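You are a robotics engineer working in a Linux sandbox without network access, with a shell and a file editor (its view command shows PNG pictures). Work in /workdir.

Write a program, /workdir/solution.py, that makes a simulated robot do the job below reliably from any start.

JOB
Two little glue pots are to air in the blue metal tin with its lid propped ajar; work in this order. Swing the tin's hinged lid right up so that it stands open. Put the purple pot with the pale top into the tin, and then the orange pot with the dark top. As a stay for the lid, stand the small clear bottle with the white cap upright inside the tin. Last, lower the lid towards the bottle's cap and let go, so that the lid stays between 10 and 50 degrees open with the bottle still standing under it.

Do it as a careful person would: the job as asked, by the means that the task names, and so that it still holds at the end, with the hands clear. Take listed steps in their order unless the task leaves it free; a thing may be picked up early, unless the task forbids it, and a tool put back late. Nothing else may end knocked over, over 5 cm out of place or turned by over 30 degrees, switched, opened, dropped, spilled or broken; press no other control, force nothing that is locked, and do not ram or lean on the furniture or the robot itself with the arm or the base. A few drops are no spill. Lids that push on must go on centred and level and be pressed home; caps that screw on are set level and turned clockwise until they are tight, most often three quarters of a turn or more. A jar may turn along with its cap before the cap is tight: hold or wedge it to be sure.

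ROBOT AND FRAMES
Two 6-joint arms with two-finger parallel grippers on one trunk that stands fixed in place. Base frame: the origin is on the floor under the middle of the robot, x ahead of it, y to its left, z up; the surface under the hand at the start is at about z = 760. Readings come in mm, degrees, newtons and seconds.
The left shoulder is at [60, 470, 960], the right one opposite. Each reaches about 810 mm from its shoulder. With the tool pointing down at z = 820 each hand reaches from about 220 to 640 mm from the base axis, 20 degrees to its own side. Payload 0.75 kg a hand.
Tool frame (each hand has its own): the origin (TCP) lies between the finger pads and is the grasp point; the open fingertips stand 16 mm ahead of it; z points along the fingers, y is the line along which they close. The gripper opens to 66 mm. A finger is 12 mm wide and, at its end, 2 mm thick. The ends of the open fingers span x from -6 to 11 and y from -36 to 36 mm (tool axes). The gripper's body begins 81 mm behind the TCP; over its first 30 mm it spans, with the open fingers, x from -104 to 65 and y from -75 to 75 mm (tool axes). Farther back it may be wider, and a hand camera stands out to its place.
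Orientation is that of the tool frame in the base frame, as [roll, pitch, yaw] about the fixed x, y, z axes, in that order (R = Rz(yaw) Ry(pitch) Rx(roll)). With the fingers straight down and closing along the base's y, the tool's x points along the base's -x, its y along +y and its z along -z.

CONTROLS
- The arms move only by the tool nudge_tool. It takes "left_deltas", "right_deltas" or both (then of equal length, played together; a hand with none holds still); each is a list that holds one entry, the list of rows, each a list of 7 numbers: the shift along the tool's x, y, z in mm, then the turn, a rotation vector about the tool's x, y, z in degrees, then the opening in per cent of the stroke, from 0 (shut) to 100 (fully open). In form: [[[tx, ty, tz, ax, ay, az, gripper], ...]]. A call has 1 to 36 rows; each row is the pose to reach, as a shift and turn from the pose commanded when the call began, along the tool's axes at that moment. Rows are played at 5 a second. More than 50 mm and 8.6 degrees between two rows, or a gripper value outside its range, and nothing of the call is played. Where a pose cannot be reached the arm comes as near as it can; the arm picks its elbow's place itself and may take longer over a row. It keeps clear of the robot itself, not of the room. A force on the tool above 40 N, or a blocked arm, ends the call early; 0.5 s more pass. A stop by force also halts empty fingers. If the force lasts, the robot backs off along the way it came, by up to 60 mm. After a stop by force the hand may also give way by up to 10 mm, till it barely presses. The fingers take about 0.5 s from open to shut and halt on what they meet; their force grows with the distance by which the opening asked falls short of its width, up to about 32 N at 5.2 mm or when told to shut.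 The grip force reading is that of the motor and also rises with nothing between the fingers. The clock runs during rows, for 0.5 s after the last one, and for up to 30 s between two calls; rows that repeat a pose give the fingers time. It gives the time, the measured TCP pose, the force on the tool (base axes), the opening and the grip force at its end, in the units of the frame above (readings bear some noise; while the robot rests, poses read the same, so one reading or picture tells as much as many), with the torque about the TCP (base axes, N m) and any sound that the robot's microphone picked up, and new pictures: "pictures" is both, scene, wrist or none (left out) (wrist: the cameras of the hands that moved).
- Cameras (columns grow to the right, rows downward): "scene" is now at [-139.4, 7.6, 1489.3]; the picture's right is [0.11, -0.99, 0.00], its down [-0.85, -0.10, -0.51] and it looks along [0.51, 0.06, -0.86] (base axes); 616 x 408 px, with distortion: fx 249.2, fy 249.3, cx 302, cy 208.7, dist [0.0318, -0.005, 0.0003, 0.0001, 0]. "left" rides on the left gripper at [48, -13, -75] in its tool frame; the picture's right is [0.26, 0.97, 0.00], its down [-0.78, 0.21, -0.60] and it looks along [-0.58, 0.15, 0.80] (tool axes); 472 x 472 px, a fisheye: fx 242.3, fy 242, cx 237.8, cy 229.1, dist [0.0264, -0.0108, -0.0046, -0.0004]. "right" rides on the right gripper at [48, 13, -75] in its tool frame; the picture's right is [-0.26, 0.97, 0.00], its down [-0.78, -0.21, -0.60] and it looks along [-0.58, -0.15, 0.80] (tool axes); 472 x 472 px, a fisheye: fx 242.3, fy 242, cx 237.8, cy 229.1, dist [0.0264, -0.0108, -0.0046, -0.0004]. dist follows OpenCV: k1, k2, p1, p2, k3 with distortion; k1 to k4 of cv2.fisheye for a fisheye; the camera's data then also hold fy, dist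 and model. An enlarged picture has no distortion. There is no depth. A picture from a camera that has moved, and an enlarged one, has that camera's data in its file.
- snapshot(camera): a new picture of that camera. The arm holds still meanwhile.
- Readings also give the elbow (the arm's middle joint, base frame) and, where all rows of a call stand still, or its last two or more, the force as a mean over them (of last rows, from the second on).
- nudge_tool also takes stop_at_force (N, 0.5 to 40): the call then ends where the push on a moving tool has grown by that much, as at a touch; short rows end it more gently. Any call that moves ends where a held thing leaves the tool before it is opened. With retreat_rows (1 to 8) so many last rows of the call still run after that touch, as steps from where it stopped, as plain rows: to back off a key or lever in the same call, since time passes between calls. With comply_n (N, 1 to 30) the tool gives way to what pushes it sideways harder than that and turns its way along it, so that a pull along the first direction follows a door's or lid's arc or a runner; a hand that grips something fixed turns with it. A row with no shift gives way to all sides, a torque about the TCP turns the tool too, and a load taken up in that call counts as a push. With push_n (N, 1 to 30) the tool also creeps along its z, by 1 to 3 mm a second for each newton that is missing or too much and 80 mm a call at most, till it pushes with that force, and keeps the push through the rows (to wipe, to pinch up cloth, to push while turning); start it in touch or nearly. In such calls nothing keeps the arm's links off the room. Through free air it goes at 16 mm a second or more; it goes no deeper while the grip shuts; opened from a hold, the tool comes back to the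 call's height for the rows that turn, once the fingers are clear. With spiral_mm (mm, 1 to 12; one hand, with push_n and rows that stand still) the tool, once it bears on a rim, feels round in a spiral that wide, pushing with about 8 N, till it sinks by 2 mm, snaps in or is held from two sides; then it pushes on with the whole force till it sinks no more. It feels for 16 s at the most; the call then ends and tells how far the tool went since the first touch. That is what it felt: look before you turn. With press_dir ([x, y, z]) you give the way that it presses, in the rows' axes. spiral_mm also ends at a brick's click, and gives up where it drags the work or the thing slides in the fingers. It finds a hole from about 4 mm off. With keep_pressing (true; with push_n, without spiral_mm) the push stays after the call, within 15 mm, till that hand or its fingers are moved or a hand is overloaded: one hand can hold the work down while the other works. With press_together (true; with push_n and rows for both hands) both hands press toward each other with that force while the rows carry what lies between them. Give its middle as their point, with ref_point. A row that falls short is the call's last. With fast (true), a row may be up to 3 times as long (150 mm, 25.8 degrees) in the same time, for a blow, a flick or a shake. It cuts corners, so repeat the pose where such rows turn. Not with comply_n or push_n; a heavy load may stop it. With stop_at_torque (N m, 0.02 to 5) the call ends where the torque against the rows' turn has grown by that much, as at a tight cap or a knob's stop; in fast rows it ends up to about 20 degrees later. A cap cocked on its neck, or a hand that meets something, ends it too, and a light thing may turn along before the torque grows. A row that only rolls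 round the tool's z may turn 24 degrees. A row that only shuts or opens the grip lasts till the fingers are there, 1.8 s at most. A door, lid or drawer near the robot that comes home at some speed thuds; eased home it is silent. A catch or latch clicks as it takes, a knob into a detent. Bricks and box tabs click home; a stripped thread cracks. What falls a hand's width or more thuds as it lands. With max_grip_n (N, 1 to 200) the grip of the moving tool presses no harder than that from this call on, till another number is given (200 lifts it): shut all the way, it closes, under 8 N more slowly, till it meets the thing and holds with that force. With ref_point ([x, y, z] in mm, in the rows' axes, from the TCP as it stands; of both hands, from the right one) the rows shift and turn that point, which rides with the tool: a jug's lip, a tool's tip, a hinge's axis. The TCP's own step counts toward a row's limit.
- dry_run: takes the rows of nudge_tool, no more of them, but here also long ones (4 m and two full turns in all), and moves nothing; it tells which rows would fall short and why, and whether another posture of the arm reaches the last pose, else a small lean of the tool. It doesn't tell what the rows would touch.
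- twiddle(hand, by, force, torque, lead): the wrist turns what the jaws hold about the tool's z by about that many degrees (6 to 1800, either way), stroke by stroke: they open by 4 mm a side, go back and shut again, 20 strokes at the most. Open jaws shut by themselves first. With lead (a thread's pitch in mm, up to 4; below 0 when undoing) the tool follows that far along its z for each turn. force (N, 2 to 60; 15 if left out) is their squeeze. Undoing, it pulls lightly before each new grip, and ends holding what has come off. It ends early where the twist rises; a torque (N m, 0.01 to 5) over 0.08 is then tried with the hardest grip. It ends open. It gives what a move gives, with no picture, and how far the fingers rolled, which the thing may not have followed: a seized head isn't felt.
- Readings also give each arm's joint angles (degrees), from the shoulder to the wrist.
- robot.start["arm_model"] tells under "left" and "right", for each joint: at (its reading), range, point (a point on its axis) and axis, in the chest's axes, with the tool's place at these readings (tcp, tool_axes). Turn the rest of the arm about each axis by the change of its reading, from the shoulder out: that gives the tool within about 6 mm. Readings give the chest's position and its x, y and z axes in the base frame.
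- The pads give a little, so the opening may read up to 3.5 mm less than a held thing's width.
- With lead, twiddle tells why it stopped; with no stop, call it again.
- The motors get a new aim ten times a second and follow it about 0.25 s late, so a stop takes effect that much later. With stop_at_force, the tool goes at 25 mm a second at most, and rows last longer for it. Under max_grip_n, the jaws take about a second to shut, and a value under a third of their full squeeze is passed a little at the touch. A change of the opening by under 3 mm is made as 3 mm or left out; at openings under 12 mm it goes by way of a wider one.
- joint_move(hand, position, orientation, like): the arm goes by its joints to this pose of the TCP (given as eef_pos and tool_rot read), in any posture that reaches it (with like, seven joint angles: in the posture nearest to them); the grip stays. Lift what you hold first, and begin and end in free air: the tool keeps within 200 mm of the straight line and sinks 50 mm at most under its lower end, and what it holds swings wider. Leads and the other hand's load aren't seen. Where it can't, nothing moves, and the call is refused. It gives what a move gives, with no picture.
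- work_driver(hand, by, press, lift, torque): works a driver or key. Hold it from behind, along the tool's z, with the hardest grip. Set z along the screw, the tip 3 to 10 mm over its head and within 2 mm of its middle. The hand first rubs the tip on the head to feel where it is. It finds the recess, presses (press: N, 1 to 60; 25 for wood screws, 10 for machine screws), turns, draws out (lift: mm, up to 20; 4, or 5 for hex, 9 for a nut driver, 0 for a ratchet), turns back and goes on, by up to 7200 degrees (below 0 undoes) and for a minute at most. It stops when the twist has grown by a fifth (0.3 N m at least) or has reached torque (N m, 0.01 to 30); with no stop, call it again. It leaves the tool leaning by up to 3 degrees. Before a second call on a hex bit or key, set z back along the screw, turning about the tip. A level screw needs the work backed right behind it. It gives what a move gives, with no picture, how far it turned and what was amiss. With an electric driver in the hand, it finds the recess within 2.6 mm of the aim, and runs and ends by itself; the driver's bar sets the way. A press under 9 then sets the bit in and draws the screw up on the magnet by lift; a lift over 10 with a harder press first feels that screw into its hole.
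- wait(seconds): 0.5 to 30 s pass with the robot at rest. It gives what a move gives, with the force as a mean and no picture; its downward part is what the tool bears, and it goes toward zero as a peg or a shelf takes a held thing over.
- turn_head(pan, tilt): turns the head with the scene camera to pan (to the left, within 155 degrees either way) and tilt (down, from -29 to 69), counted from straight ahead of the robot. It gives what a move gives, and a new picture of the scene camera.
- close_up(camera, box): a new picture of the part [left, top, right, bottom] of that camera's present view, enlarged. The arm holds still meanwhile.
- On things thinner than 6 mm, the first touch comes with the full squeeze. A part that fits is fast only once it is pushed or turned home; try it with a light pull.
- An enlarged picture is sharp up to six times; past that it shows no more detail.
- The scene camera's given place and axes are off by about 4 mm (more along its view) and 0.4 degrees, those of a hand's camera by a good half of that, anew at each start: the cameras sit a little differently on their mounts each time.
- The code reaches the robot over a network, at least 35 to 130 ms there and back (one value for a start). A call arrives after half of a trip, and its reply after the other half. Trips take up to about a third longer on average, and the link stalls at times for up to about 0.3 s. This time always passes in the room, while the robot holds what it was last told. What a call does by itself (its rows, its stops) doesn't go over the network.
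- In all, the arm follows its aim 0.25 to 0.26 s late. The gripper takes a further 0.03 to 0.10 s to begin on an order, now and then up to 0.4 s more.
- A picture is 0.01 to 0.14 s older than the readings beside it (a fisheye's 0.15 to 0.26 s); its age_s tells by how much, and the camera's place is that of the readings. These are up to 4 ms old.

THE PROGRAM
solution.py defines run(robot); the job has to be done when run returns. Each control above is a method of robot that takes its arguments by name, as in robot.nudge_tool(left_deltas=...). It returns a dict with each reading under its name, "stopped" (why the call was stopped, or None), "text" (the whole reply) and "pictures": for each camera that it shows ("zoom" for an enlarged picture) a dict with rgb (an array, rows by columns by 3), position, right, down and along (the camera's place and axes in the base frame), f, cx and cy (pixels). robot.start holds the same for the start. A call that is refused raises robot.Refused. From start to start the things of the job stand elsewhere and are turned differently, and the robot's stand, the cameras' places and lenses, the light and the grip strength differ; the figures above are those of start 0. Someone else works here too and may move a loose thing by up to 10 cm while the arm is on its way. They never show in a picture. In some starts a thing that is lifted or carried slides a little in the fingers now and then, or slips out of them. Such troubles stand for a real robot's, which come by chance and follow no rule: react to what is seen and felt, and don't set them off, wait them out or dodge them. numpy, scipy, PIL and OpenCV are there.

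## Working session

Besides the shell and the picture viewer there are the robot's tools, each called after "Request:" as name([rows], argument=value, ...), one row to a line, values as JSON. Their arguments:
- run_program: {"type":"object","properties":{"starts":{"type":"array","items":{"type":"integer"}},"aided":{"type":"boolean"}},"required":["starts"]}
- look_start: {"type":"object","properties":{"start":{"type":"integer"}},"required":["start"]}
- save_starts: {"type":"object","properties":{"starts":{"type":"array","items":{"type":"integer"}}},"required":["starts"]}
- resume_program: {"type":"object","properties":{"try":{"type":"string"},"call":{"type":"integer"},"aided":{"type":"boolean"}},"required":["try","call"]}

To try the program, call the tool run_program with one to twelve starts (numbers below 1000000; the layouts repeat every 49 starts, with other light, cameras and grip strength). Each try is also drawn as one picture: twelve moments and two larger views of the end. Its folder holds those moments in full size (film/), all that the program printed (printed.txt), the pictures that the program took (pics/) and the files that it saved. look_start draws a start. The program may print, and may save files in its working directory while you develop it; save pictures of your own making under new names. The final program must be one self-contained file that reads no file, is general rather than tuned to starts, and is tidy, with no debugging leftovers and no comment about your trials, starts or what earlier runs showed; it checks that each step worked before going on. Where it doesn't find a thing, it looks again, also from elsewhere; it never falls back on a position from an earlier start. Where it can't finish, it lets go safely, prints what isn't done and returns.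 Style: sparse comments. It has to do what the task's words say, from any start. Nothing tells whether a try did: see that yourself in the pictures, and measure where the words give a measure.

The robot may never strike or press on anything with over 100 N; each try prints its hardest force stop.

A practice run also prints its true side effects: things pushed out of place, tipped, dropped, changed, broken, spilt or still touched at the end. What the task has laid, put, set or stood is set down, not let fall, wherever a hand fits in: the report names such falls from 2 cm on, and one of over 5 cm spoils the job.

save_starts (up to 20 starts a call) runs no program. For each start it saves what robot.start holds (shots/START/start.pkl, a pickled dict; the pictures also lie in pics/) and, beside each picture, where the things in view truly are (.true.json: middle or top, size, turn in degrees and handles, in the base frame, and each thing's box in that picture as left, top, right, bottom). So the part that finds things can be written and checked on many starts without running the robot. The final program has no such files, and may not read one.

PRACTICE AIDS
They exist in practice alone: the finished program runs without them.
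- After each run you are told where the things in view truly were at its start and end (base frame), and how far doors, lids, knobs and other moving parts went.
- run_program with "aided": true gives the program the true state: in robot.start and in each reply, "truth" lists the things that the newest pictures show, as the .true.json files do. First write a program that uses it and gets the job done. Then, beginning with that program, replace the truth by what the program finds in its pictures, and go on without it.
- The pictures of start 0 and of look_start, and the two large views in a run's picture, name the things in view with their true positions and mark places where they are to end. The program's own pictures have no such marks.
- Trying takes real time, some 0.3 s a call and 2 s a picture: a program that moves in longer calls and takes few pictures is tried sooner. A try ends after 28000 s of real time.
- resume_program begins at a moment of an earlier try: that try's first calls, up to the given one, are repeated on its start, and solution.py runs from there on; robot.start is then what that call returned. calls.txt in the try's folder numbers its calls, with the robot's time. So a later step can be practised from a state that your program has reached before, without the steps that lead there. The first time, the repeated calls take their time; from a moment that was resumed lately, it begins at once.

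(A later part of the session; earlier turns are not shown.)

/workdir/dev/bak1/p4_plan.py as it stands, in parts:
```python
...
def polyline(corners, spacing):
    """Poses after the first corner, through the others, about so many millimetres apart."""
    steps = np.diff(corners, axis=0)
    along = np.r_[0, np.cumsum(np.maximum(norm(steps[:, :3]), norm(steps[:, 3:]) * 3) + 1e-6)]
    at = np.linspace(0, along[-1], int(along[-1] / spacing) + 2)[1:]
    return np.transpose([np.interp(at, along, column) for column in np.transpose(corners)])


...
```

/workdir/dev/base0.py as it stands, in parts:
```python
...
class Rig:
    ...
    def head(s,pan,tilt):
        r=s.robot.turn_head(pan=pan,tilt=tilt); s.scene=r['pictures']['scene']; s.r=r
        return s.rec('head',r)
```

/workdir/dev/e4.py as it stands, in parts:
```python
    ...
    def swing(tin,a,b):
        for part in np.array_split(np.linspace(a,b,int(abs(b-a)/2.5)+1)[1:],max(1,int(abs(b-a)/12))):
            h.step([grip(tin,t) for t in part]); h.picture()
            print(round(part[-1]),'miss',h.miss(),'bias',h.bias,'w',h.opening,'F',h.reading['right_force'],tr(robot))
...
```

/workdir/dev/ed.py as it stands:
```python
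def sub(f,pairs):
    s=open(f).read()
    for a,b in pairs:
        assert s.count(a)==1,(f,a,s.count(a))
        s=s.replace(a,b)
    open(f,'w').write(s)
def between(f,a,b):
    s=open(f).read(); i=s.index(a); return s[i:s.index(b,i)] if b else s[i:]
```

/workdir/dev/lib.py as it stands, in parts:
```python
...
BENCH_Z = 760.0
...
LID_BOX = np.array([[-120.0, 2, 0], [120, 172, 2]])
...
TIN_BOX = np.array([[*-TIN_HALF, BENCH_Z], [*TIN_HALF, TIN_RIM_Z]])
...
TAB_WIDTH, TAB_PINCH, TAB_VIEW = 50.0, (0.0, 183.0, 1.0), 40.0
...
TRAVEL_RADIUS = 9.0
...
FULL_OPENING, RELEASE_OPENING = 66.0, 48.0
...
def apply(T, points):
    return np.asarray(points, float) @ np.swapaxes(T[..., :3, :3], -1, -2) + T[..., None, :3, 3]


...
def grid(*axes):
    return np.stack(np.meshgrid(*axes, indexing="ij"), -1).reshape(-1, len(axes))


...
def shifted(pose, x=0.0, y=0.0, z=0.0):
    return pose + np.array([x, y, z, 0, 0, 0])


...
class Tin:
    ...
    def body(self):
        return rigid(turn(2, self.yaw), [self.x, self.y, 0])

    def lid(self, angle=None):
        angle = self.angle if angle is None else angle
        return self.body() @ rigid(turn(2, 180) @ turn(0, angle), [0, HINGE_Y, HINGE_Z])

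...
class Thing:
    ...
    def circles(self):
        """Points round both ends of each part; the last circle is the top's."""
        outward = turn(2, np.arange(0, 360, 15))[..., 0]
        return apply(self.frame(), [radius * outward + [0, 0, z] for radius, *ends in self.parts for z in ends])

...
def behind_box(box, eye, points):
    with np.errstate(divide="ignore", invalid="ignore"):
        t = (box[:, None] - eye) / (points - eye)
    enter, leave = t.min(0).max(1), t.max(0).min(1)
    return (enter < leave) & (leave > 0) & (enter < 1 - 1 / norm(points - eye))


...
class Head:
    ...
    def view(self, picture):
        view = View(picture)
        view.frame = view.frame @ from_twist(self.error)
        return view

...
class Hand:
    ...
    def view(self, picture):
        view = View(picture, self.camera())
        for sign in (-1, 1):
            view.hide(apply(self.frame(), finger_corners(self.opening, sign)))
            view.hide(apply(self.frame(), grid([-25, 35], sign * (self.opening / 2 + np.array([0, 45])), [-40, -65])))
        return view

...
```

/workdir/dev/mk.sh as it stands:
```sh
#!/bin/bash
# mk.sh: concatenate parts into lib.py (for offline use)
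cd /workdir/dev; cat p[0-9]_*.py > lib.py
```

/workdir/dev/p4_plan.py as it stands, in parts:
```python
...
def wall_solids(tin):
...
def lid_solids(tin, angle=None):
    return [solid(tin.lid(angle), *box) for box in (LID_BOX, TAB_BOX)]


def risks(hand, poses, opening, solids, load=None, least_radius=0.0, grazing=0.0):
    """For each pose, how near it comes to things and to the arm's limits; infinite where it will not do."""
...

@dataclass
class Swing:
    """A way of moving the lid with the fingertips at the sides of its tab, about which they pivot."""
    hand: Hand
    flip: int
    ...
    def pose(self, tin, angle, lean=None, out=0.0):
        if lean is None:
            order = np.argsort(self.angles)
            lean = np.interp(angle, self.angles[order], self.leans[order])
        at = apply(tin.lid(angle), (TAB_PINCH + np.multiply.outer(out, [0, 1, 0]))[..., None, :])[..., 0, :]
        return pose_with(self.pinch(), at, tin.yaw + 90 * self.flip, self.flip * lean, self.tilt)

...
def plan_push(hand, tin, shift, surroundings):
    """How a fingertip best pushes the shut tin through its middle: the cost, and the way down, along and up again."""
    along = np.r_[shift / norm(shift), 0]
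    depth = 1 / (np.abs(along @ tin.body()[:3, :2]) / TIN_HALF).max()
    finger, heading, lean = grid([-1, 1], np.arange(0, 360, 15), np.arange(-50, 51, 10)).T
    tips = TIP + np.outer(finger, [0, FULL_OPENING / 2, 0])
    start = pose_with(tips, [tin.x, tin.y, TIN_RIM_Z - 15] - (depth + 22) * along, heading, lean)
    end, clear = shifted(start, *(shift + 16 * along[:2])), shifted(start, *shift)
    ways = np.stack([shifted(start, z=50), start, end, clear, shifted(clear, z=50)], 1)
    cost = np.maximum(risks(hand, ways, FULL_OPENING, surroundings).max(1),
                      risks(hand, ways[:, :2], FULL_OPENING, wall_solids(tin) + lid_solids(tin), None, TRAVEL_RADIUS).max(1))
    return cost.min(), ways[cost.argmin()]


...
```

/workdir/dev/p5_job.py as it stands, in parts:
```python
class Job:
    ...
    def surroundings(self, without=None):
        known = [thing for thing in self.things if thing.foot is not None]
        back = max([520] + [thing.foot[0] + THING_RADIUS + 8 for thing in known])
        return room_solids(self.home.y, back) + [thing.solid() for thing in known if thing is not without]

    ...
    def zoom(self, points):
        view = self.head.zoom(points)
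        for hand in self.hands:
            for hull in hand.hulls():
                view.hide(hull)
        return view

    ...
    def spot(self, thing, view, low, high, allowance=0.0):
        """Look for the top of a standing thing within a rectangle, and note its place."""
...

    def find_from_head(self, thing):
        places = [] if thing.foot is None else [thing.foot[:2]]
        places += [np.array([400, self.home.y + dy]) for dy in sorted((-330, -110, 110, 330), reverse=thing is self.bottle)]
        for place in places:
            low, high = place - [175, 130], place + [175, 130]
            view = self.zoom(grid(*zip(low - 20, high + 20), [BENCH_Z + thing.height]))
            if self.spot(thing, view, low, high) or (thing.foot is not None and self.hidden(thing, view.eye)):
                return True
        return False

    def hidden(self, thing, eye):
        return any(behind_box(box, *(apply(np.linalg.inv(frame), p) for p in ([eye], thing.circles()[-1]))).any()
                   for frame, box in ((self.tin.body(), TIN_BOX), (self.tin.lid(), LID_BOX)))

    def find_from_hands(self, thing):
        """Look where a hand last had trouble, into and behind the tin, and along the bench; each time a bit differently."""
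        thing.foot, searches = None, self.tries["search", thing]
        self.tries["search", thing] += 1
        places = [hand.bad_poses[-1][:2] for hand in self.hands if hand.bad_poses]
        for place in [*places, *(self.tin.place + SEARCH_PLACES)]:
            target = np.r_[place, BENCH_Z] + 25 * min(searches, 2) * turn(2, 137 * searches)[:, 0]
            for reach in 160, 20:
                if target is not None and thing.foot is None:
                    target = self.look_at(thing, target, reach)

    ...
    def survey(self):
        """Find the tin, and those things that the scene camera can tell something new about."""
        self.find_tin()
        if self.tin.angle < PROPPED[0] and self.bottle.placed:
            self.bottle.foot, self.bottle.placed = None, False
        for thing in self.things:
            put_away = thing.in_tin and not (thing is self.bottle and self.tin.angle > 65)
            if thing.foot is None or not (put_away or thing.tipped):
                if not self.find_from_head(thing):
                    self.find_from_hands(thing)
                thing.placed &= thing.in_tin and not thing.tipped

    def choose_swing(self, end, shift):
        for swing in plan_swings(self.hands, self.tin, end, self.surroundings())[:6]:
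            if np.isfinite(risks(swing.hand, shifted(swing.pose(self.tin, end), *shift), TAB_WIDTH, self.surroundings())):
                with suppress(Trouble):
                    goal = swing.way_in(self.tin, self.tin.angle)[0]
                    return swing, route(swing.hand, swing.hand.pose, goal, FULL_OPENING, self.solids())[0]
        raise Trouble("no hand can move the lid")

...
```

View /workdir/pics/m1.png

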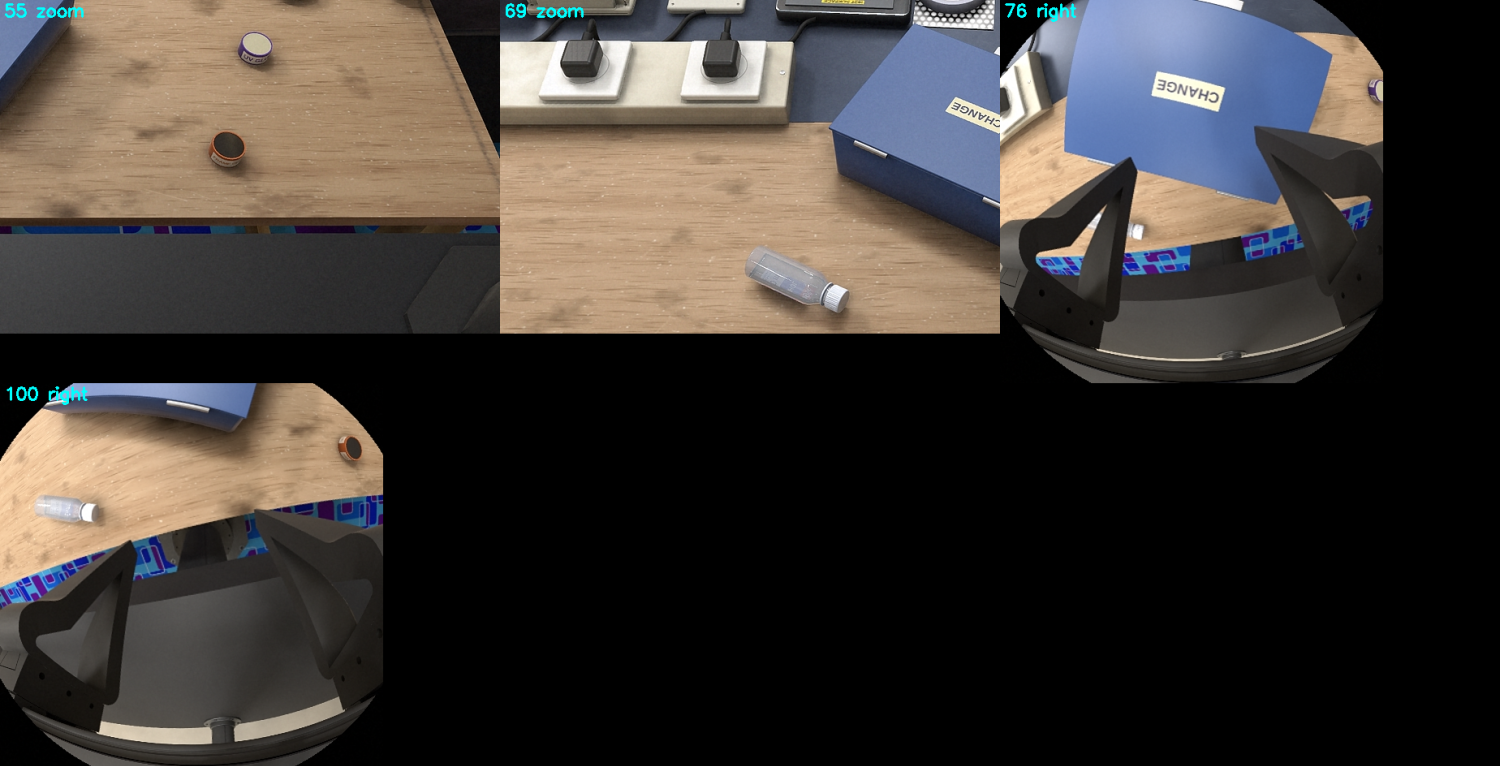

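```bash
cd /workdir/dev && python3 - <<'E'
from ed import *
sub('p4_plan.py',[
(between('p4_plan.py','    cost = np.maximum(risks(hand, ways, FULL_OPENING, surroundings)','\n\n@dataclass\nclass Stances'),
'''    costs = risks(hand, ways[:, :2], FULL_OPENING, wall_solids(tin) + lid_solids(tin), None, TRAVEL_RADIUS).max(1)
    for k in np.flatnonzero(np.isfinite(costs)):
        costs[k] = max(costs[k], risks(hand, polyline(ways[k], 12), FULL_OPENING, surroundings, None, TRAVEL_RADIUS).max())
    return costs.min(), ways[costs.argmin()]
''')])
sub('p5_job.py',[
("""            if np.isfinite(risks(swing.hand, shifted(swing.pose(self.tin, end), *shift), TAB_WIDTH, self.surroundings())):
""","""            pose = swing.pose(self.tin, end)
            if np.isfinite(risks(swing.hand, np.linspace(pose, shifted(pose, *shift), 9), TAB_WIDTH, self.surroundings())).all():
"""),
(between('p5_job.py','    def find_from_head(','    def find_from_hands'),
'''    def find_from_head(self, thing):
        places = [] if thing.foot is None else [thing.foot[:2]]
        places += [np.array([400, self.home.y + dy]) for dy in sorted((-330, -110, 110, 330), reverse=thing is self.bottle)]
        for place in places:
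            low, high = place - [175, 130], place + [175, 130]
            if self.spot(thing, self.zoom(grid(*zip(low - 20, high + 20), [BENCH_Z + thing.height])), low, high):
                return True
        return False

    def is_hidden(self, thing):
        """Whether the tin stands between the scene camera and the thing's top."""
        eye = self.head.view(self.head.picture).eye
        return any(behind_box(box, *(apply(np.linalg.inv(frame), p) for p in ([eye], thing.circles()[-1]))).any()
                   for frame, box in ((self.tin.body(), TIN_BOX), (self.tin.lid(), LID_BOX)))

'''),
("not (put_away or thing.tipped):","not (put_away or thing.tipped or self.is_hidden(thing)):"),
])
E
sed -i 's/if not (put_away or thing.tipped or self.is_hidden(thing)):/&/' p5_job.py; ./mk.sh; export OMP_NUM_THREADS=1; (python3 mc.py 17,31 0 tin & python3 mc.py 57,8 0 tin; wait); grep -n "hidden" p5_job.py
```

```text
ok 57 yaw 136 <tin 523,-97> slide95 ob11^78 lid1 pT4^226 oT6^270 bT2^206 lid1  52s
ok 17 yaw 56 <tin 476,18> push[  0. -90.] slide67 lid2 pT3^129 oT3^137 bT8^187 lid2  55s
ok 31 yaw 66 <tin 504,-25> push[  0. -90.] slide90 lid1 pT3^127 oT4^136 bT6^187 lid1  44s
FAIL 8 yaw 136 <tin 494,-78> pb26^78 ob26^90 lid2 pT19^135 ['no hand can move the orange pot.'] 113s
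158:    def is_hidden(self, thing):
191:            if thing.foot is None or not (put_away or thing.tipped or self.is_hidden(thing)):
```

```bash
cd /workdir/dev && ls && wc -l p*.py && cat dev.sh mk.sh && cat devwrap.py
```

```text
a1.py
a2.py
a3.py
a4.py
a5.py
a6.py
bak1
bak2
base0.py
data.py
dev.sh
devwrap.py
e1.py
e2.py
e3.py
e4.py
e5.py
e6.py
e7.py
ed.py
f1.py
f2.py
f3.py
f4.py
f5.py
f6.py
fal.py
g1.py
g2.py
g3.py
g4.py
g5.py
h1.py
h10.py
h11.py
h12.py
h13.py
h14.py
h15.py
h16.py
h17.py
h18.py
h19.py
h2.py
h20.py
h3.py
h4.py
h5.py
h6.py
h7.py
h8.py
h9.py
k1.py
k2.py
k3.py
k4.py
k5.py
k6.py
k7.py
k8.py
k9.py
kin0.py
lib.py
mc.py
mc2.py
mcd.py
mk.sh
mkset.py
old_p5_v1.txt
p1_geom.py
p2_view.py
p3_robot.py
p4_plan.py
p5_job.py
plot.py
reg0.py
replay.py
sets
show.py
sim0.py
sl.py
sw.py
sw2.py
t1.py
t10.py
t11.py
t12.py
t13.py
t14.py
t15.py
t16.py
t17.py
t18.py
t19.py
t2.py
t20.py
t21.py
t3.py
t4.py
t5.py
t6.py
t7.py
t8.py
t9.py
v1.py
v2.py
x_drop.py
x_drop1.py
x_fallen.py
x_high.py
x_push.py
x_slide.py
x_tip.py
  292 p1_geom.py
  481 p2_view.py
  293 p3_robot.py
  344 p4_plan.py
  486 p5_job.py
   17 plot.py
 1913 total
#!/bin/bash
# dev.sh [-x extra.py] [RUN NCALLS]
cd /workdir/dev; ./mk.sh; cat lib.py devwrap.py > ../solution.py
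while [ "$1" = -x ]; do cat $2 >> ../solution.py; shift 2; done
if [ -n "$1" ]; then echo "REPLAY = ('$1', $2)" >> ../solution.py; fi
python -m py_compile ../solution.py
#!/bin/bash
# mk.sh: concatenate parts into lib.py (for offline use)
cd /workdir/dev; cat p[0-9]_*.py > lib.py


import pickle as _pickle, traceback as _tb
np.set_printoptions(precision=1, suppress=True, linewidth=200)
_real_run = run
_out = open('log.txt', 'w')
_rec = None
REPLAY = None
def _f(v):
    if isinstance(v, (float, np.floating)): return f'{v:.2f}'
    if isinstance(v, dict): return ' '.join(f'{k}={x:.2f}' for k, x in sorted(v.items()))
    if isinstance(v, Tin): return f'Tin({v.x:.1f},{v.y:.1f},{v.yaw:.1f},{v.angle:.1f})'
    return str(v).replace('\n', '')
def LOG(*a):
    print(len(_rec.log), *map(_f, a), file=_out, flush=True)
_print = print
def print(*a, **k):
    _print(*a, **k)
    if 'file' not in k: _print(len(_rec.log), '>>', *a, file=_out, flush=True)
class _Rec:
    def __init__(s, robot):
        s._r = robot; s.start = robot.start; s.Refused = robot.Refused; s.log = []; s.last = None; s.old = []
        if REPLAY:
            s.start, s.old = _pickle.load(open(f'/workdir/runs/{REPLAY[0]}/log.pkl', 'rb')); s.old = s.old[:REPLAY[1]]
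    def __getattr__(s, name):
        f = getattr(s._r, name)
        def call(**k):
            if len(s.log) < len(s.old):
                assert s.old[len(s.log)][0] == name, (len(s.log), name, s.old[len(s.log)][0])
                _, k, r = s.old[len(s.log)]
            else: r = f(**k)
            s.log.append((name, k, r))
            extra = [l for l in r.get('text', '').split('\n') if not l.startswith(('left_', 'right_', 'time_s', 'chest', 'head ')) and 'stops so far' not in l and 'times;' not in l and 'joints allow' not in l and 'taken' not in l and l.strip()]
            if extra: LOG('  #', name, extra)
            for t in r.get('truth') or []:
                if t['name'] in ('cash tin', 'cash tin lid', 'uv glue pot', 'frame glue pot', 'alcohol bottle'):
                    s.last = s.last or {}
                    v = (t.get('now'),) if t['name'] == 'cash tin lid' else (t['centre'], t['yaw'] if t['name'] == 'cash tin' else '', t.get('tilt'))
                    if s.last.get(t['name']) != v: LOG('  T', t['name'], *v)
                    s.last[t['name']] = v
            return r
        return call
def run(robot):
    global _rec
    _rec = _Rec(robot)
    try:
        _real_run(_rec)
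    except Exception:
        _tb.print_exc(); _tb.print_exc(file=_out)
    _out.flush()
    _pickle.dump((robot.start, _rec.log), open('log.pkl', 'wb'))
```

```bash
cd /workdir/dev && cat p5_job.py
```

```text
class Job:
    """Looks, does the first step that is still open, and looks again."""

    def __init__(self, robot):
        self.robot, self.head = robot, Head(robot)
        self.hands = [Hand(robot, side) for side in ("right", "left")]
        self.things = job_things()
        self.bottle = self.things[-1]
        self.tin = self.home = self.bench = None
        self.way_out, self.loads, self.tries = {}, {}, Counter()

    def prepare(self):
        """Map the bench and learn where cameras and fingertips truly are."""
        for hand in self.hands:
            hand.jump(hand.rest)
        self.head.turn(0, 55)
        tiles = [self.head.zoom_picture(grid([215, 505], [y - 170, y + 170], [BENCH_Z])) for y in (-440, -145, 145, 440)]
        self.bench = BenchMap([self.head.view(tile) for tile in tiles])
        for hand in self.hands:
            if not (hand.find_bearings(self.bench, 0) or hand.find_bearings(self.bench, 50)):
                raise Trouble(f"the {hand.side} hand could not find its bearings")
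        calibrate_scene(self.head, self.hands, self.bench)
        self.bench = BenchMap([self.head.view(tile) for tile in tiles])

    def surroundings(self, without=None):
        known = [thing for thing in self.things if thing.foot is not None]
        back = max([520] + [thing.foot[0] + THING_RADIUS + 8 for thing in known])
        return room_solids(self.home.y, back) + [thing.solid() for thing in known if thing is not without]

    def solids(self, without=None, angle=None):
        return wall_solids(self.tin) + lid_solids(self.tin, angle) + self.surroundings(without)

    def way_to(self, hand, goal, opening=FULL_OPENING, load=None):
        """A clear path. A hand that has got too near to something first rises clear of it."""
        for rise in 0, 30, 80:
            with suppress(Trouble):
                return route(hand, shifted(hand.pose, z=rise), goal, opening, self.solids(), load)[0]
        raise Trouble(f"no clear way for the {hand.side} hand")

    def travel(self, hand, goal):
        hand.follow(self.way_to(hand, goal))

    def zoom(self, points):
        view = self.head.zoom(points)
        for hand in self.hands:
            for hull in hand.hulls():
                view.hide(hull)
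        return view

    def move_tin(self, tin):
        for thing in self.things:
            if thing.in_tin:
                thing.foot = tin.moved_from(self.tin, thing.foot)
        self.tin, self.home = tin, self.home or tin

    def resting_angle(self):
        """The angle of the lowered lid: shut, or lying on the near edge of the bottle's cap."""
        if not self.bottle.in_tin:
            return 0.0
        out = HINGE_Y - self.tin.local(self.bottle.foot[:2])[1] - self.bottle.top_radius
        return float(np.degrees(np.arctan2(TIN_FLOOR_Z + self.bottle.height - HINGE_Z, out)))

    def tin_zoom(self, states, margin):
        corners = [apply(states[0].body(), grid(*TIN_BOX.T))] + [apply(tin.lid(), grid(*LID_BOX.T)) for tin in states]
        return self.zoom(np.concatenate(corners)[:, None] + grid([-margin, margin], [-margin, margin], [0]))

    def tin_candidates(self):
        """Views with guesses of the tin in them, the likeliest first."""
        def guesses(view):
            if not self.tin:
                return sum(shut_tin_guesses(view), [])
            return states + [guess for state in states[:3] for guess in shifted_tin_guesses(view, state)]

        if self.tin:
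            angles = dict.fromkeys([self.tin.angle, self.resting_angle(), LID_OPEN, 0.0, *range(98, 65, -7)])
            states = [replace(self.tin, angle=angle) for angle in angles]
            yield self.tin_zoom(states, 30), states
            view = self.tin_zoom(states, 120)
            yield view, guesses(view)
        for pair in shut_tin_guesses(self.head.whole()):
            yield self.tin_zoom(pair, 50), pair
        if all(hand.is_resting() for hand in self.hands):
            for hand in self.hands:
                hand.follow([(340, 0.35 * hand.rest[1], hand.rest[2] + 40, 0, 20, 0)])
                view = hand.look(self.bench)
                hand.follow([hand.rest])
                yield view, guesses(view)

    def find_tin(self):
        best, most = None, 0.0
        for looks, (view, guesses) in enumerate(self.tin_candidates()):
            for guess in guesses:
                tin, score = fit_distant_tin(view, guess)
                if self.tin:
                    score += 0.06 * tin.is_like(self.tin) - (norm(tin.place - self.tin.place) > 180)
                if score > most and is_tin_place(tin.place):
                    best, most = tin, score
            LOG("scene tin", best, most)
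            if most > (0.8 if looks else 0.85):
                break
        if most < 0.72:
            raise Trouble("the tin was not found")
        self.move_tin(best)

    def check_tin(self, hand):
        """Measure the tin afresh from a hand's camera. Gives how much higher it lies than the hand reckons."""
        view = hand.look(self.bench)
        if hand in self.loads:
            balls = Thing.load(*self.loads[hand])
            view.hide(apply(hand.frame(), (balls[:, None, :3] + 0.7 * balls[:, None, 3:] * grid(*[[-1, 1]] * 3)).reshape(-1, 3)))
        share, tin, rise = fit_near_tin(view, self.tin, hand.frame()[:3, 3])
        LOG("wrist tin", tin, rise, f"all={share:.2f}")
        if share < 0.65:
            raise Trouble("the tin is not where it was")
        self.move_tin(tin)
        return rise

    def spot(self, thing, view, low, high, allowance=0.0):
        """Look for the top of a standing thing within a rectangle, and note its place."""
        floor_z = self.tin.floor_z((low + high) / 2)
        for score, foot in find_tops(view, thing, np.maximum(low, WORK_LOW), np.minimum(high, WORK_HIGH), floor_z):
            top = foot + [0, 0, thing.height]
            rivals = [other.circles()[-1].mean(0) for other in self.things if other is not thing and other.foot is not None]
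            taken = any(norm(view.at_height(rival, top[2]) - top) < 10 for rival in rivals)
            LOG("spot", thing.name, score, foot, taken)
            if score > thing.least_score - allowance and not taken:
                floor_z = self.tin.floor_z(foot[:2])
                thing.foot, thing.tipped = np.r_[view.at_height(top, floor_z + thing.height)[:2], floor_z], 0.0
                return True
        return False

    def spot_closely(self, thing, view, low, high, allowance=0.0):
        """Look for a thing with a hand's camera, whether it stands or has fallen. Gives a place worth a closer look."""
        if self.spot(thing, view, low, high, allowance) and (thing is not self.bottle or thing.adopt(*fit_thing(view, thing, 5))):
            return None
        thing.foot = None
        score, guess = find_fallen(view, thing, np.maximum(low - 60, WORK_LOW), np.minimum(high + 60, WORK_HIGH), self.tin.floor_z)
        LOG("fallen", thing.name, score, guess.foot, guess.tipped, guess.heading)
        return guess.foot if not thing.adopt(score - 0.16, guess) and score > 0.4 else None

    def check_thing(self, thing, hand, radius):
        """Measure a thing afresh from a hand's camera."""
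        before, view = copy(thing), hand.look(self.bench)
        if not ((thing.tipped or thing is self.bottle) and thing.adopt(*fit_thing(view, thing, radius / 2 + 2))):
            self.spot_closely(thing, view, before.foot[:2] - radius, before.foot[:2] + radius, 0.2)
        if thing.foot is None or norm(thing.foot - before.foot) > 1.5 * radius or norm(thing.axis() - before.axis()) > 0.4:
            raise Trouble(f"the {thing.name} is not where it should be")

    def find_from_head(self, thing):
        places = [] if thing.foot is None else [thing.foot[:2]]
        places += [np.array([400, self.home.y + dy]) for dy in sorted((-330, -110, 110, 330), reverse=thing is self.bottle)]
        for place in places:
            low, high = place - [175, 130], place + [175, 130]
            if self.spot(thing, self.zoom(grid(*zip(low - 20, high + 20), [BENCH_Z + thing.height])), low, high):
                return True
        return False

    def is_hidden(self, thing):
        """Whether the tin stands between the scene camera and the thing's top."""
        eye = self.head.view(self.head.picture).eye
        return any(behind_box(box, *(apply(np.linalg.inv(frame), p) for p in ([eye], thing.circles()[-1]))).any()
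                   for frame, box in ((self.tin.body(), TIN_BOX), (self.tin.lid(), LID_BOX)))

    def find_from_hands(self, thing):
        """Look where a hand last had trouble, into and behind the tin, and along the bench; each time a bit differently."""
        thing.foot, searches = None, self.tries["search", thing]
        self.tries["search", thing] += 1
        places = [hand.bad_poses[-1][:2] for hand in self.hands if hand.bad_poses]
        for place in [*places, *(self.tin.place + SEARCH_PLACES)]:
            target = np.r_[place, BENCH_Z] + 25 * min(searches, 2) * turn(2, 137 * searches)[:, 0]
            for reach in 160, 20:
                if target is not None and thing.foot is None:
                    target = self.look_at(thing, target, reach)

    def look_at(self, thing, target, reach):
        hand, pose = viewpoint(self.hands, target, self.solids())
        if hand is None:
            return None
        self.travel(hand, pose)
        view = hand.look(self.bench)
        self.travel(hand, hand.rest)
        return self.spot_closely(thing, view, target[:2] - reach, target[:2] + reach)

    def survey(self):
        """Find the tin, and those things that the scene camera can tell something new about."""
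        self.find_tin()
        if self.tin.angle < PROPPED[0] and self.bottle.placed:
            self.bottle.foot, self.bottle.placed = None, False
        for thing in self.things:
            put_away = thing.in_tin and not (thing is self.bottle and self.tin.angle > 65)
            if thing.foot is None or not (put_away or thing.tipped or self.is_hidden(thing)):
                if not self.find_from_head(thing):
                    self.find_from_hands(thing)
                thing.placed &= thing.in_tin and not thing.tipped

    def choose_swing(self, end, shift):
        for swing in plan_swings(self.hands, self.tin, end, self.surroundings())[:6]:
            pose = swing.pose(self.tin, end)
            if np.isfinite(risks(swing.hand, np.linspace(pose, shifted(pose, *shift), 9), TAB_WIDTH, self.surroundings())).all():
                with suppress(Trouble):
                    goal = swing.way_in(self.tin, self.tin.angle)[0]
                    return swing, route(swing.hand, swing.hand.pose, goal, FULL_OPENING, self.solids())[0]
        raise Trouble("no hand can move the lid")

    def pinch_tab(self, end, shift=(0, 0)):
        """Take hold of the lid for a swing to an angle, or a shift. Gives the swing and the tab's seeming rise."""
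        swing, path = self.choose_swing(end, shift)
        hand = swing.hand
        LOG("swing", hand.side, swing.flip, swing.tilt, swing.leans[::3], swing.cost)
        hand.follow(path)
        rise = self.check_tin(hand)
        way = shifted(swing.way_in(self.tin, self.tin.angle), z=rise)
        self.way_out[hand] = way[::-1]
        hand.follow(way[:3], 8)
        rise = (rise + self.check_tin(hand)) / 2
        hand.arrive(shifted(swing.way_in(self.tin, self.tin.angle), z=rise)[2:], 3)
        LOG("at tab", hand.miss())
        hand.grasp(TAB_WIDTH, 15)
        return swing, rise

    def swing_lid(self, end):
        swing, rise = self.pinch_tab(end)
        hand = swing.hand
        try:
            hand.follow(swing.arc(self.tin, end, rise), 7)
            LOG("lid", end, hand.miss(), hand.opening)
        except Trouble:
            hand.bad_poses.append(swing.pose(self.tin, self.tin.angle))
            if hand.held_width and swing.angle(self.tin) < 95:
                hand.follow(swing.arc(self.tin, self.tin.angle, 0), 7)
            raise
        finally:
            angle = swing.angle(self.tin)
            self.way_out[hand] = swing.way_in(self.tin, angle)[::-1]
            self.tin = replace(self.tin, angle=LID_OPEN if angle > 100 else angle if angle > 65 else self.resting_angle())

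    def awkwardness(self, place):
        """How hard the lid would be to move, up and down again, with the tin at a place."""
        tin = self.tin.at(place)
        plans = [plan_swings(self.hands, replace(tin, angle=a), b, self.surroundings()) for a, b in ((0, LID_OPEN), (LID_OPEN, 20))]
        return sum(swings[0].cost if swings else 20 for swings in plans)

    def has_room(self, place):
        """Whether the tin can go straight to a place."""
        feet = np.array([thing.foot[:2] for thing in self.things if thing.foot is not None and not thing.in_tin]).reshape(-1, 2)
        return (self.tin.outside_by(feet[:, None] - np.linspace(0, place - self.tin.place, 5)[1:]) > 35).all()

    def easier_place(self, needed):
        """A place close to the tin's first one where its lid would be much easier to reach, if there is one."""
        now = self.awkwardness(self.tin.place) + 20 * needed
        if now < 4.5:
            return None
        places = filter(self.has_room, self.home.place + np.r_[[(0, 0)], TIN_SLIDE * TIN_MOVES])
        options = [(now - self.awkwardness(place) - norm(place - self.tin.place) / 50, place) for place in places]
        return best_of(options + [(1.0, None)], 1)[0]

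    def push_tin(self):
        """Push the shut tin, whose tab is out of reach, to where it can be taken hold of."""
        options = []
        for shift in np.r_[40 * TIN_MOVES, 65 * TIN_MOVES, 90 * TIN_MOVES]:
            place = self.tin.place + shift
            for hand in self.hands:
                cost, way = plan_push(hand, self.tin, shift, self.surroundings())
                if np.isfinite(cost) and self.has_room(place) and abs(place[1] - self.home.y) < 60:
                    for pinch in plan_swings(self.hands, self.tin.at(place), 0.0, self.surroundings())[:1]:
                        options.append((-cost - pinch.cost - norm(place - self.home.place) / 25, (hand, way, place)))
        if not options:
            raise Trouble("the tin is out of reach")
        hand, way, place = best_of(options, 1)[0]
        LOG("push", hand.side, way[1], place)
        self.travel(hand, way[0])
        self.way_out[hand] = way[1::-1]
        hand.follow(way[1:2], 6)
        self.way_out[hand] = way[3:]
        hand.follow(way[2:3], 3)
        self.move_tin(self.tin.at(place))

    def slide_tin(self, place):
        """Draw the shut tin along by its tab."""
        hand = self.pinch_tab(0.0, place - self.tin.place)[0].hand
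        start = hand.pose
        try:
            hand.follow([shifted(start, *(place - self.tin.place))], 3)
        finally:
            dx, dy, _ = hand.frame()[:3, 3] - start[:3]
            self.way_out[hand] = shifted(self.way_out[hand], dx, dy)
            self.move_tin(self.tin.at(self.tin.place + [dx, dy]))

    def open_lid(self):
        """Swing the lid up; but first move what would then be hard to reach."""
        loose = [thing for thing in self.things if thing.foot is not None and not thing.in_tin]
        plans = {thing: self.carries(thing) for thing in loose}
        if not self.tin.angle:
            if not plan_swings(self.hands, self.tin, 0.0, self.surroundings()):
                self.tries["push"] += 1
                return self.push_tin()
            astray = norm(self.tin.place - self.home.place) > 1.5 * TIN_SLIDE
            needed = astray and (self.tries["push"] > 0 or not all(plans.values()))
            if self.tries["slide"] < 3 and (place := self.easier_place(needed)) is not None:
                self.tries["slide"] += 1
                LOG("slide", place)
                return self.slide_tin(place)
        for thing, carries in plans.items():
            if carries and carries[0].leave.feet[2] == BENCH_Z and not self.tries["aside", thing]:
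                return self.carry(thing, [carry for carry in carries if carry.leave.feet[2] == BENCH_Z])
        self.tries["swing"] += 1
        self.swing_lid(LID_OPEN - 1)

    def tin_feet(self, thing):
        """Free places on the tin's floor; those for the bottle give a safe angle of the lid."""
        ys = np.arange(-54, 19 if thing is self.bottle else 55, 18)
        return self.free(thing, apply(self.tin.body(), grid(np.arange(-90, 91, 22.5), ys, [TIN_FLOOR_Z])), 48)

    def bench_feet(self, thing):
        room = 45 + thing.height / 2 * bool(thing.tipped)
        feet = grid(np.arange(230 + room, 525 - room, 40), self.home.y + np.arange(-300, 301, 40), [BENCH_Z])
        by_tab = norm((feet - apply(self.tin.lid(0), [TAB_PINCH]))[:, :2]) < 70 + thing.height * (self.tin.angle < 90)
        return self.free(thing, feet[(self.tin.outside_by(feet[:, :2]) > room) & self.bench.is_bare(feet) & ~by_tab], room + 25)

    def free(self, thing, feet, gap):
        others = [other.foot for other in self.things if other is not thing and other.foot is not None]
        return feet[np.all([norm(feet - foot) > gap for foot in others + [np.zeros(3)]], 0)]

    def carries(self, thing):
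        """Ways of getting a thing into the open tin, if need be by way of the bench, the best first.

        A fallen thing is righted by a quarter turn or, where it lies too badly for that, first moved as it lies.
        """
        solids, feet = self.solids(thing, LID_OPEN), self.tin_feet(thing)
        if thing is not self.bottle and self.bottle.foot is not None:
            later = plan_carries(self.hands, self.bottle, self.solids(self.bottle, LID_OPEN), self.tin_feet(self.bottle))
            kept = later[0].leave.feet if later else apply(self.tin.body(), [(0, -18, TIN_FLOOR_Z)])
            feet = feet[norm(feet - kept) > 48]
        carries, quarters = plan_carries(self.hands, thing, solids, feet), int(thing.tipped + 15) // 90
        for tipped in 90.0 * np.unique([max(quarters - 1, 0), quarters]):
            if min((carry.cost for carry in carries), default=np.inf) > (20 if tipped else 9):
                relays = plan_relays(self.hands, thing, tipped, self.solids(thing), solids, self.bench_feet(thing), feet)
                carries += [replace(relay, cost=relay.cost + 10 * self.tries["aside", thing]) for relay in relays]
        return sorted(carries, key=lambda carry: carry.cost)

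    def carry(self, thing, carries):
        """Make the best of these carries that has clear ways."""
        best, least = None, np.inf
        for carry in carries[:8]:
            if carry.cost + 1 < least:
                with suppress(Trouble):
                    hand, over_take, load = carry.hand, carry.take.ways[0], carry.held(thing).load(carry.take.leans)
                    there, _ = route(hand, hand.pose, over_take, FULL_OPENING, self.solids())
                    onward, toll = route(hand, over_take, carry.leave.ways[0], 2 * THING_RADIUS, self.solids(thing), load)
                    if carry.cost + toll / 300 < least:
                        best, least = (carry, there, onward), carry.cost + toll / 300
        if best is None:
            raise Trouble(f"no hand can move the {thing.name}")
        carry, there, onward = best
        LOG("carry", thing.name, carry.hand.side, carry.cost, carry.take.ways[-1], carry.leave.ways[-1], len(onward), onward[:, 2].max())
        carry.hand.follow(there)
        self.pick_up(thing, carry)
        self.set_down(carry.hand, onward, carry.leave)
        self.tries["aside", thing] += not (thing.in_tin or thing.tipped)

    def put_in(self, thing):
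        """A thing that has dropped into the tin is set down afresh, unless it cannot be got at there."""
        if thing.foot is None:
            raise Trouble(f"the {thing.name} was not found")
        self.tries["again", thing] += thing.in_tin
        if thing.in_tin and self.tries["again", thing] > 3 and not (thing is self.bottle and thing.tipped):
            thing.placed = True
        else:
            self.carry(thing, self.carries(thing))

    def pick_up(self, thing, carry):
        hand, take, planned = carry.hand, carry.take, copy(thing)

        def aimed_way(radius):
            self.check_thing(thing, hand, radius)
            shift = thing.grip_point(thing.foot) - planned.grip_point(planned.foot)
            return take.ways + np.r_[shift, wrap(thing.heading - planned.heading) * (0 < thing.tipped < 135), 0, 0]

        way = aimed_way(12)
        self.way_out[hand] = way[::-1]
        if thing.in_tin:
            hand.release(RELEASE_OPENING)
        hand.follow(way[:-1], 10)
        way = aimed_way(6)
        hand.arrive(way[-2:], 3.5)
        LOG("at thing", hand.miss())
        hand.grasp(2 * THING_RADIUS, thing.grip_force)
        LOG("width", hand.opening)
        thing.foot, thing.tipped, thing.heading, thing.placed = None, carry.tipped, carry.held(planned).heading, False
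        self.loads[hand] = thing, take.leans
        hand.follow(way[-2::-1], 8)
        del self.way_out[hand]

    def set_down(self, hand, path, leave):
        thing, foot, before = self.loads[hand][0], leave.feet, self.tin
        hand.follow(path, 15)
        if foot[2] > BENCH_Z:
            try:
                self.check_tin(hand)
            except Trouble:
                self.find_tin()
                if not self.tin.is_like(before):
                    raise
            foot = self.tin.moved_from(before, foot)
        way = shifted(leave.ways, *(foot - leave.feet))
        self.way_out[hand] = way[::-1]
        hand.touch_down([*way, shifted(way[-1], z=-1)], thing.most_slide)
        LOG("at floor", hand.miss(), hand.opening)
        hand.release(RELEASE_OPENING)
        thing.foot, thing.heading = foot, thing.heading + way[-1, 3]
        self.back_out(hand)
        self.check_thing(thing, hand, 15)
        thing.placed = thing.in_tin

    def put_aside(self, hand):
        """Set down on the bench what a hand still holds."""
        with suppress(Trouble):
            self.find_tin()
        thing, lean = self.loads[hand]
        leaves = stances(hand, replace(thing, heading=hand.pose[3]), self.solids(), self.bench_feet(thing)).leaning(lean)
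        for k in np.argsort(leaves.costs + norm((leaves.ways[:, 0] - hand.pose) * POSE_SCALE) / 100)[:1]:
            self.set_down(hand, self.way_to(hand, leaves[k].ways[0], 2 * THING_RADIUS, thing.load(lean)), leaves[k])

    def back_out(self, hand):
        """Leave the way the hand came in. It lets go of the lid, but not of a thing."""
        if not (hand.held_width and hand in self.loads):
            self.loads.pop(hand, None)
            if hand.grip < 50:
                hand.release(FULL_OPENING if hand.opening > 42 else RELEASE_OPENING)
        way = self.way_out.pop(hand, [])
        if len(way):
            hand.follow(way[norm(way[:, :3] - hand.frame()[:3, 3]).argmin():], 8)
        if hand.grip < 100 and hand not in self.loads:
            hand.release(FULL_OPENING)

    def clear_hands(self):
        for hand in self.hands:
            self.back_out(hand)
            if hand in self.loads:
                self.put_aside(hand)
            if not hand.is_resting():
                self.travel(hand, hand.rest)
                hand.jump(hand.rest)

    def left_to_do(self):
        """The steps that are still open, by name."""
        angle = self.tin.angle if self.tin else 0.0
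        waiting = [thing for thing in self.things if not thing.placed]
        steps = {}
        if angle < ((100 if self.tries["swing"] < 3 else 85) if waiting else 65):
            steps["open the lid"] = self.open_lid
        steps |= {f"put the {thing.name} into the tin": partial(self.put_in, thing) for thing in waiting}
        steps["lower the lid onto the bottle"] = lambda: self.swing_lid(self.resting_angle() + 0.8)
        return steps if waiting or not PROPPED[0] < angle < PROPPED[1] else {}

    def work(self):
        """Go on until all is done or one step has been tried too often."""
        name = None
        while self.tries[name] < MOST_TRIES:
            name = "look round"
            try:
                self.clear_hands()
                self.survey()
                if not self.left_to_do():
                    return
                name, step = next(iter(self.left_to_do().items()))
                LOG("NEXT", name)
                step()
            except (Trouble, ValueError, self.robot.Refused) as trouble:
                print(f"Trying to {name}: {trouble}.")
                for hand in self.hands:
                    hand.bad_poses += [hand.pose] * (not hand.is_resting())
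            self.tries[name] += 1
        self.clear_hands()
        self.survey()


def run(robot):
    job = Job(robot)
    try:
        job.prepare()
        job.work()
    except (Trouble, ValueError, robot.Refused) as trouble:
        print(f"Giving up: {trouble}.")
    left = job.left_to_do()
    print(f"Not done: {'; '.join(left)}." if left else f"Done: the lid rests on the bottle, {job.tin.angle:.0f} degrees open.")
```

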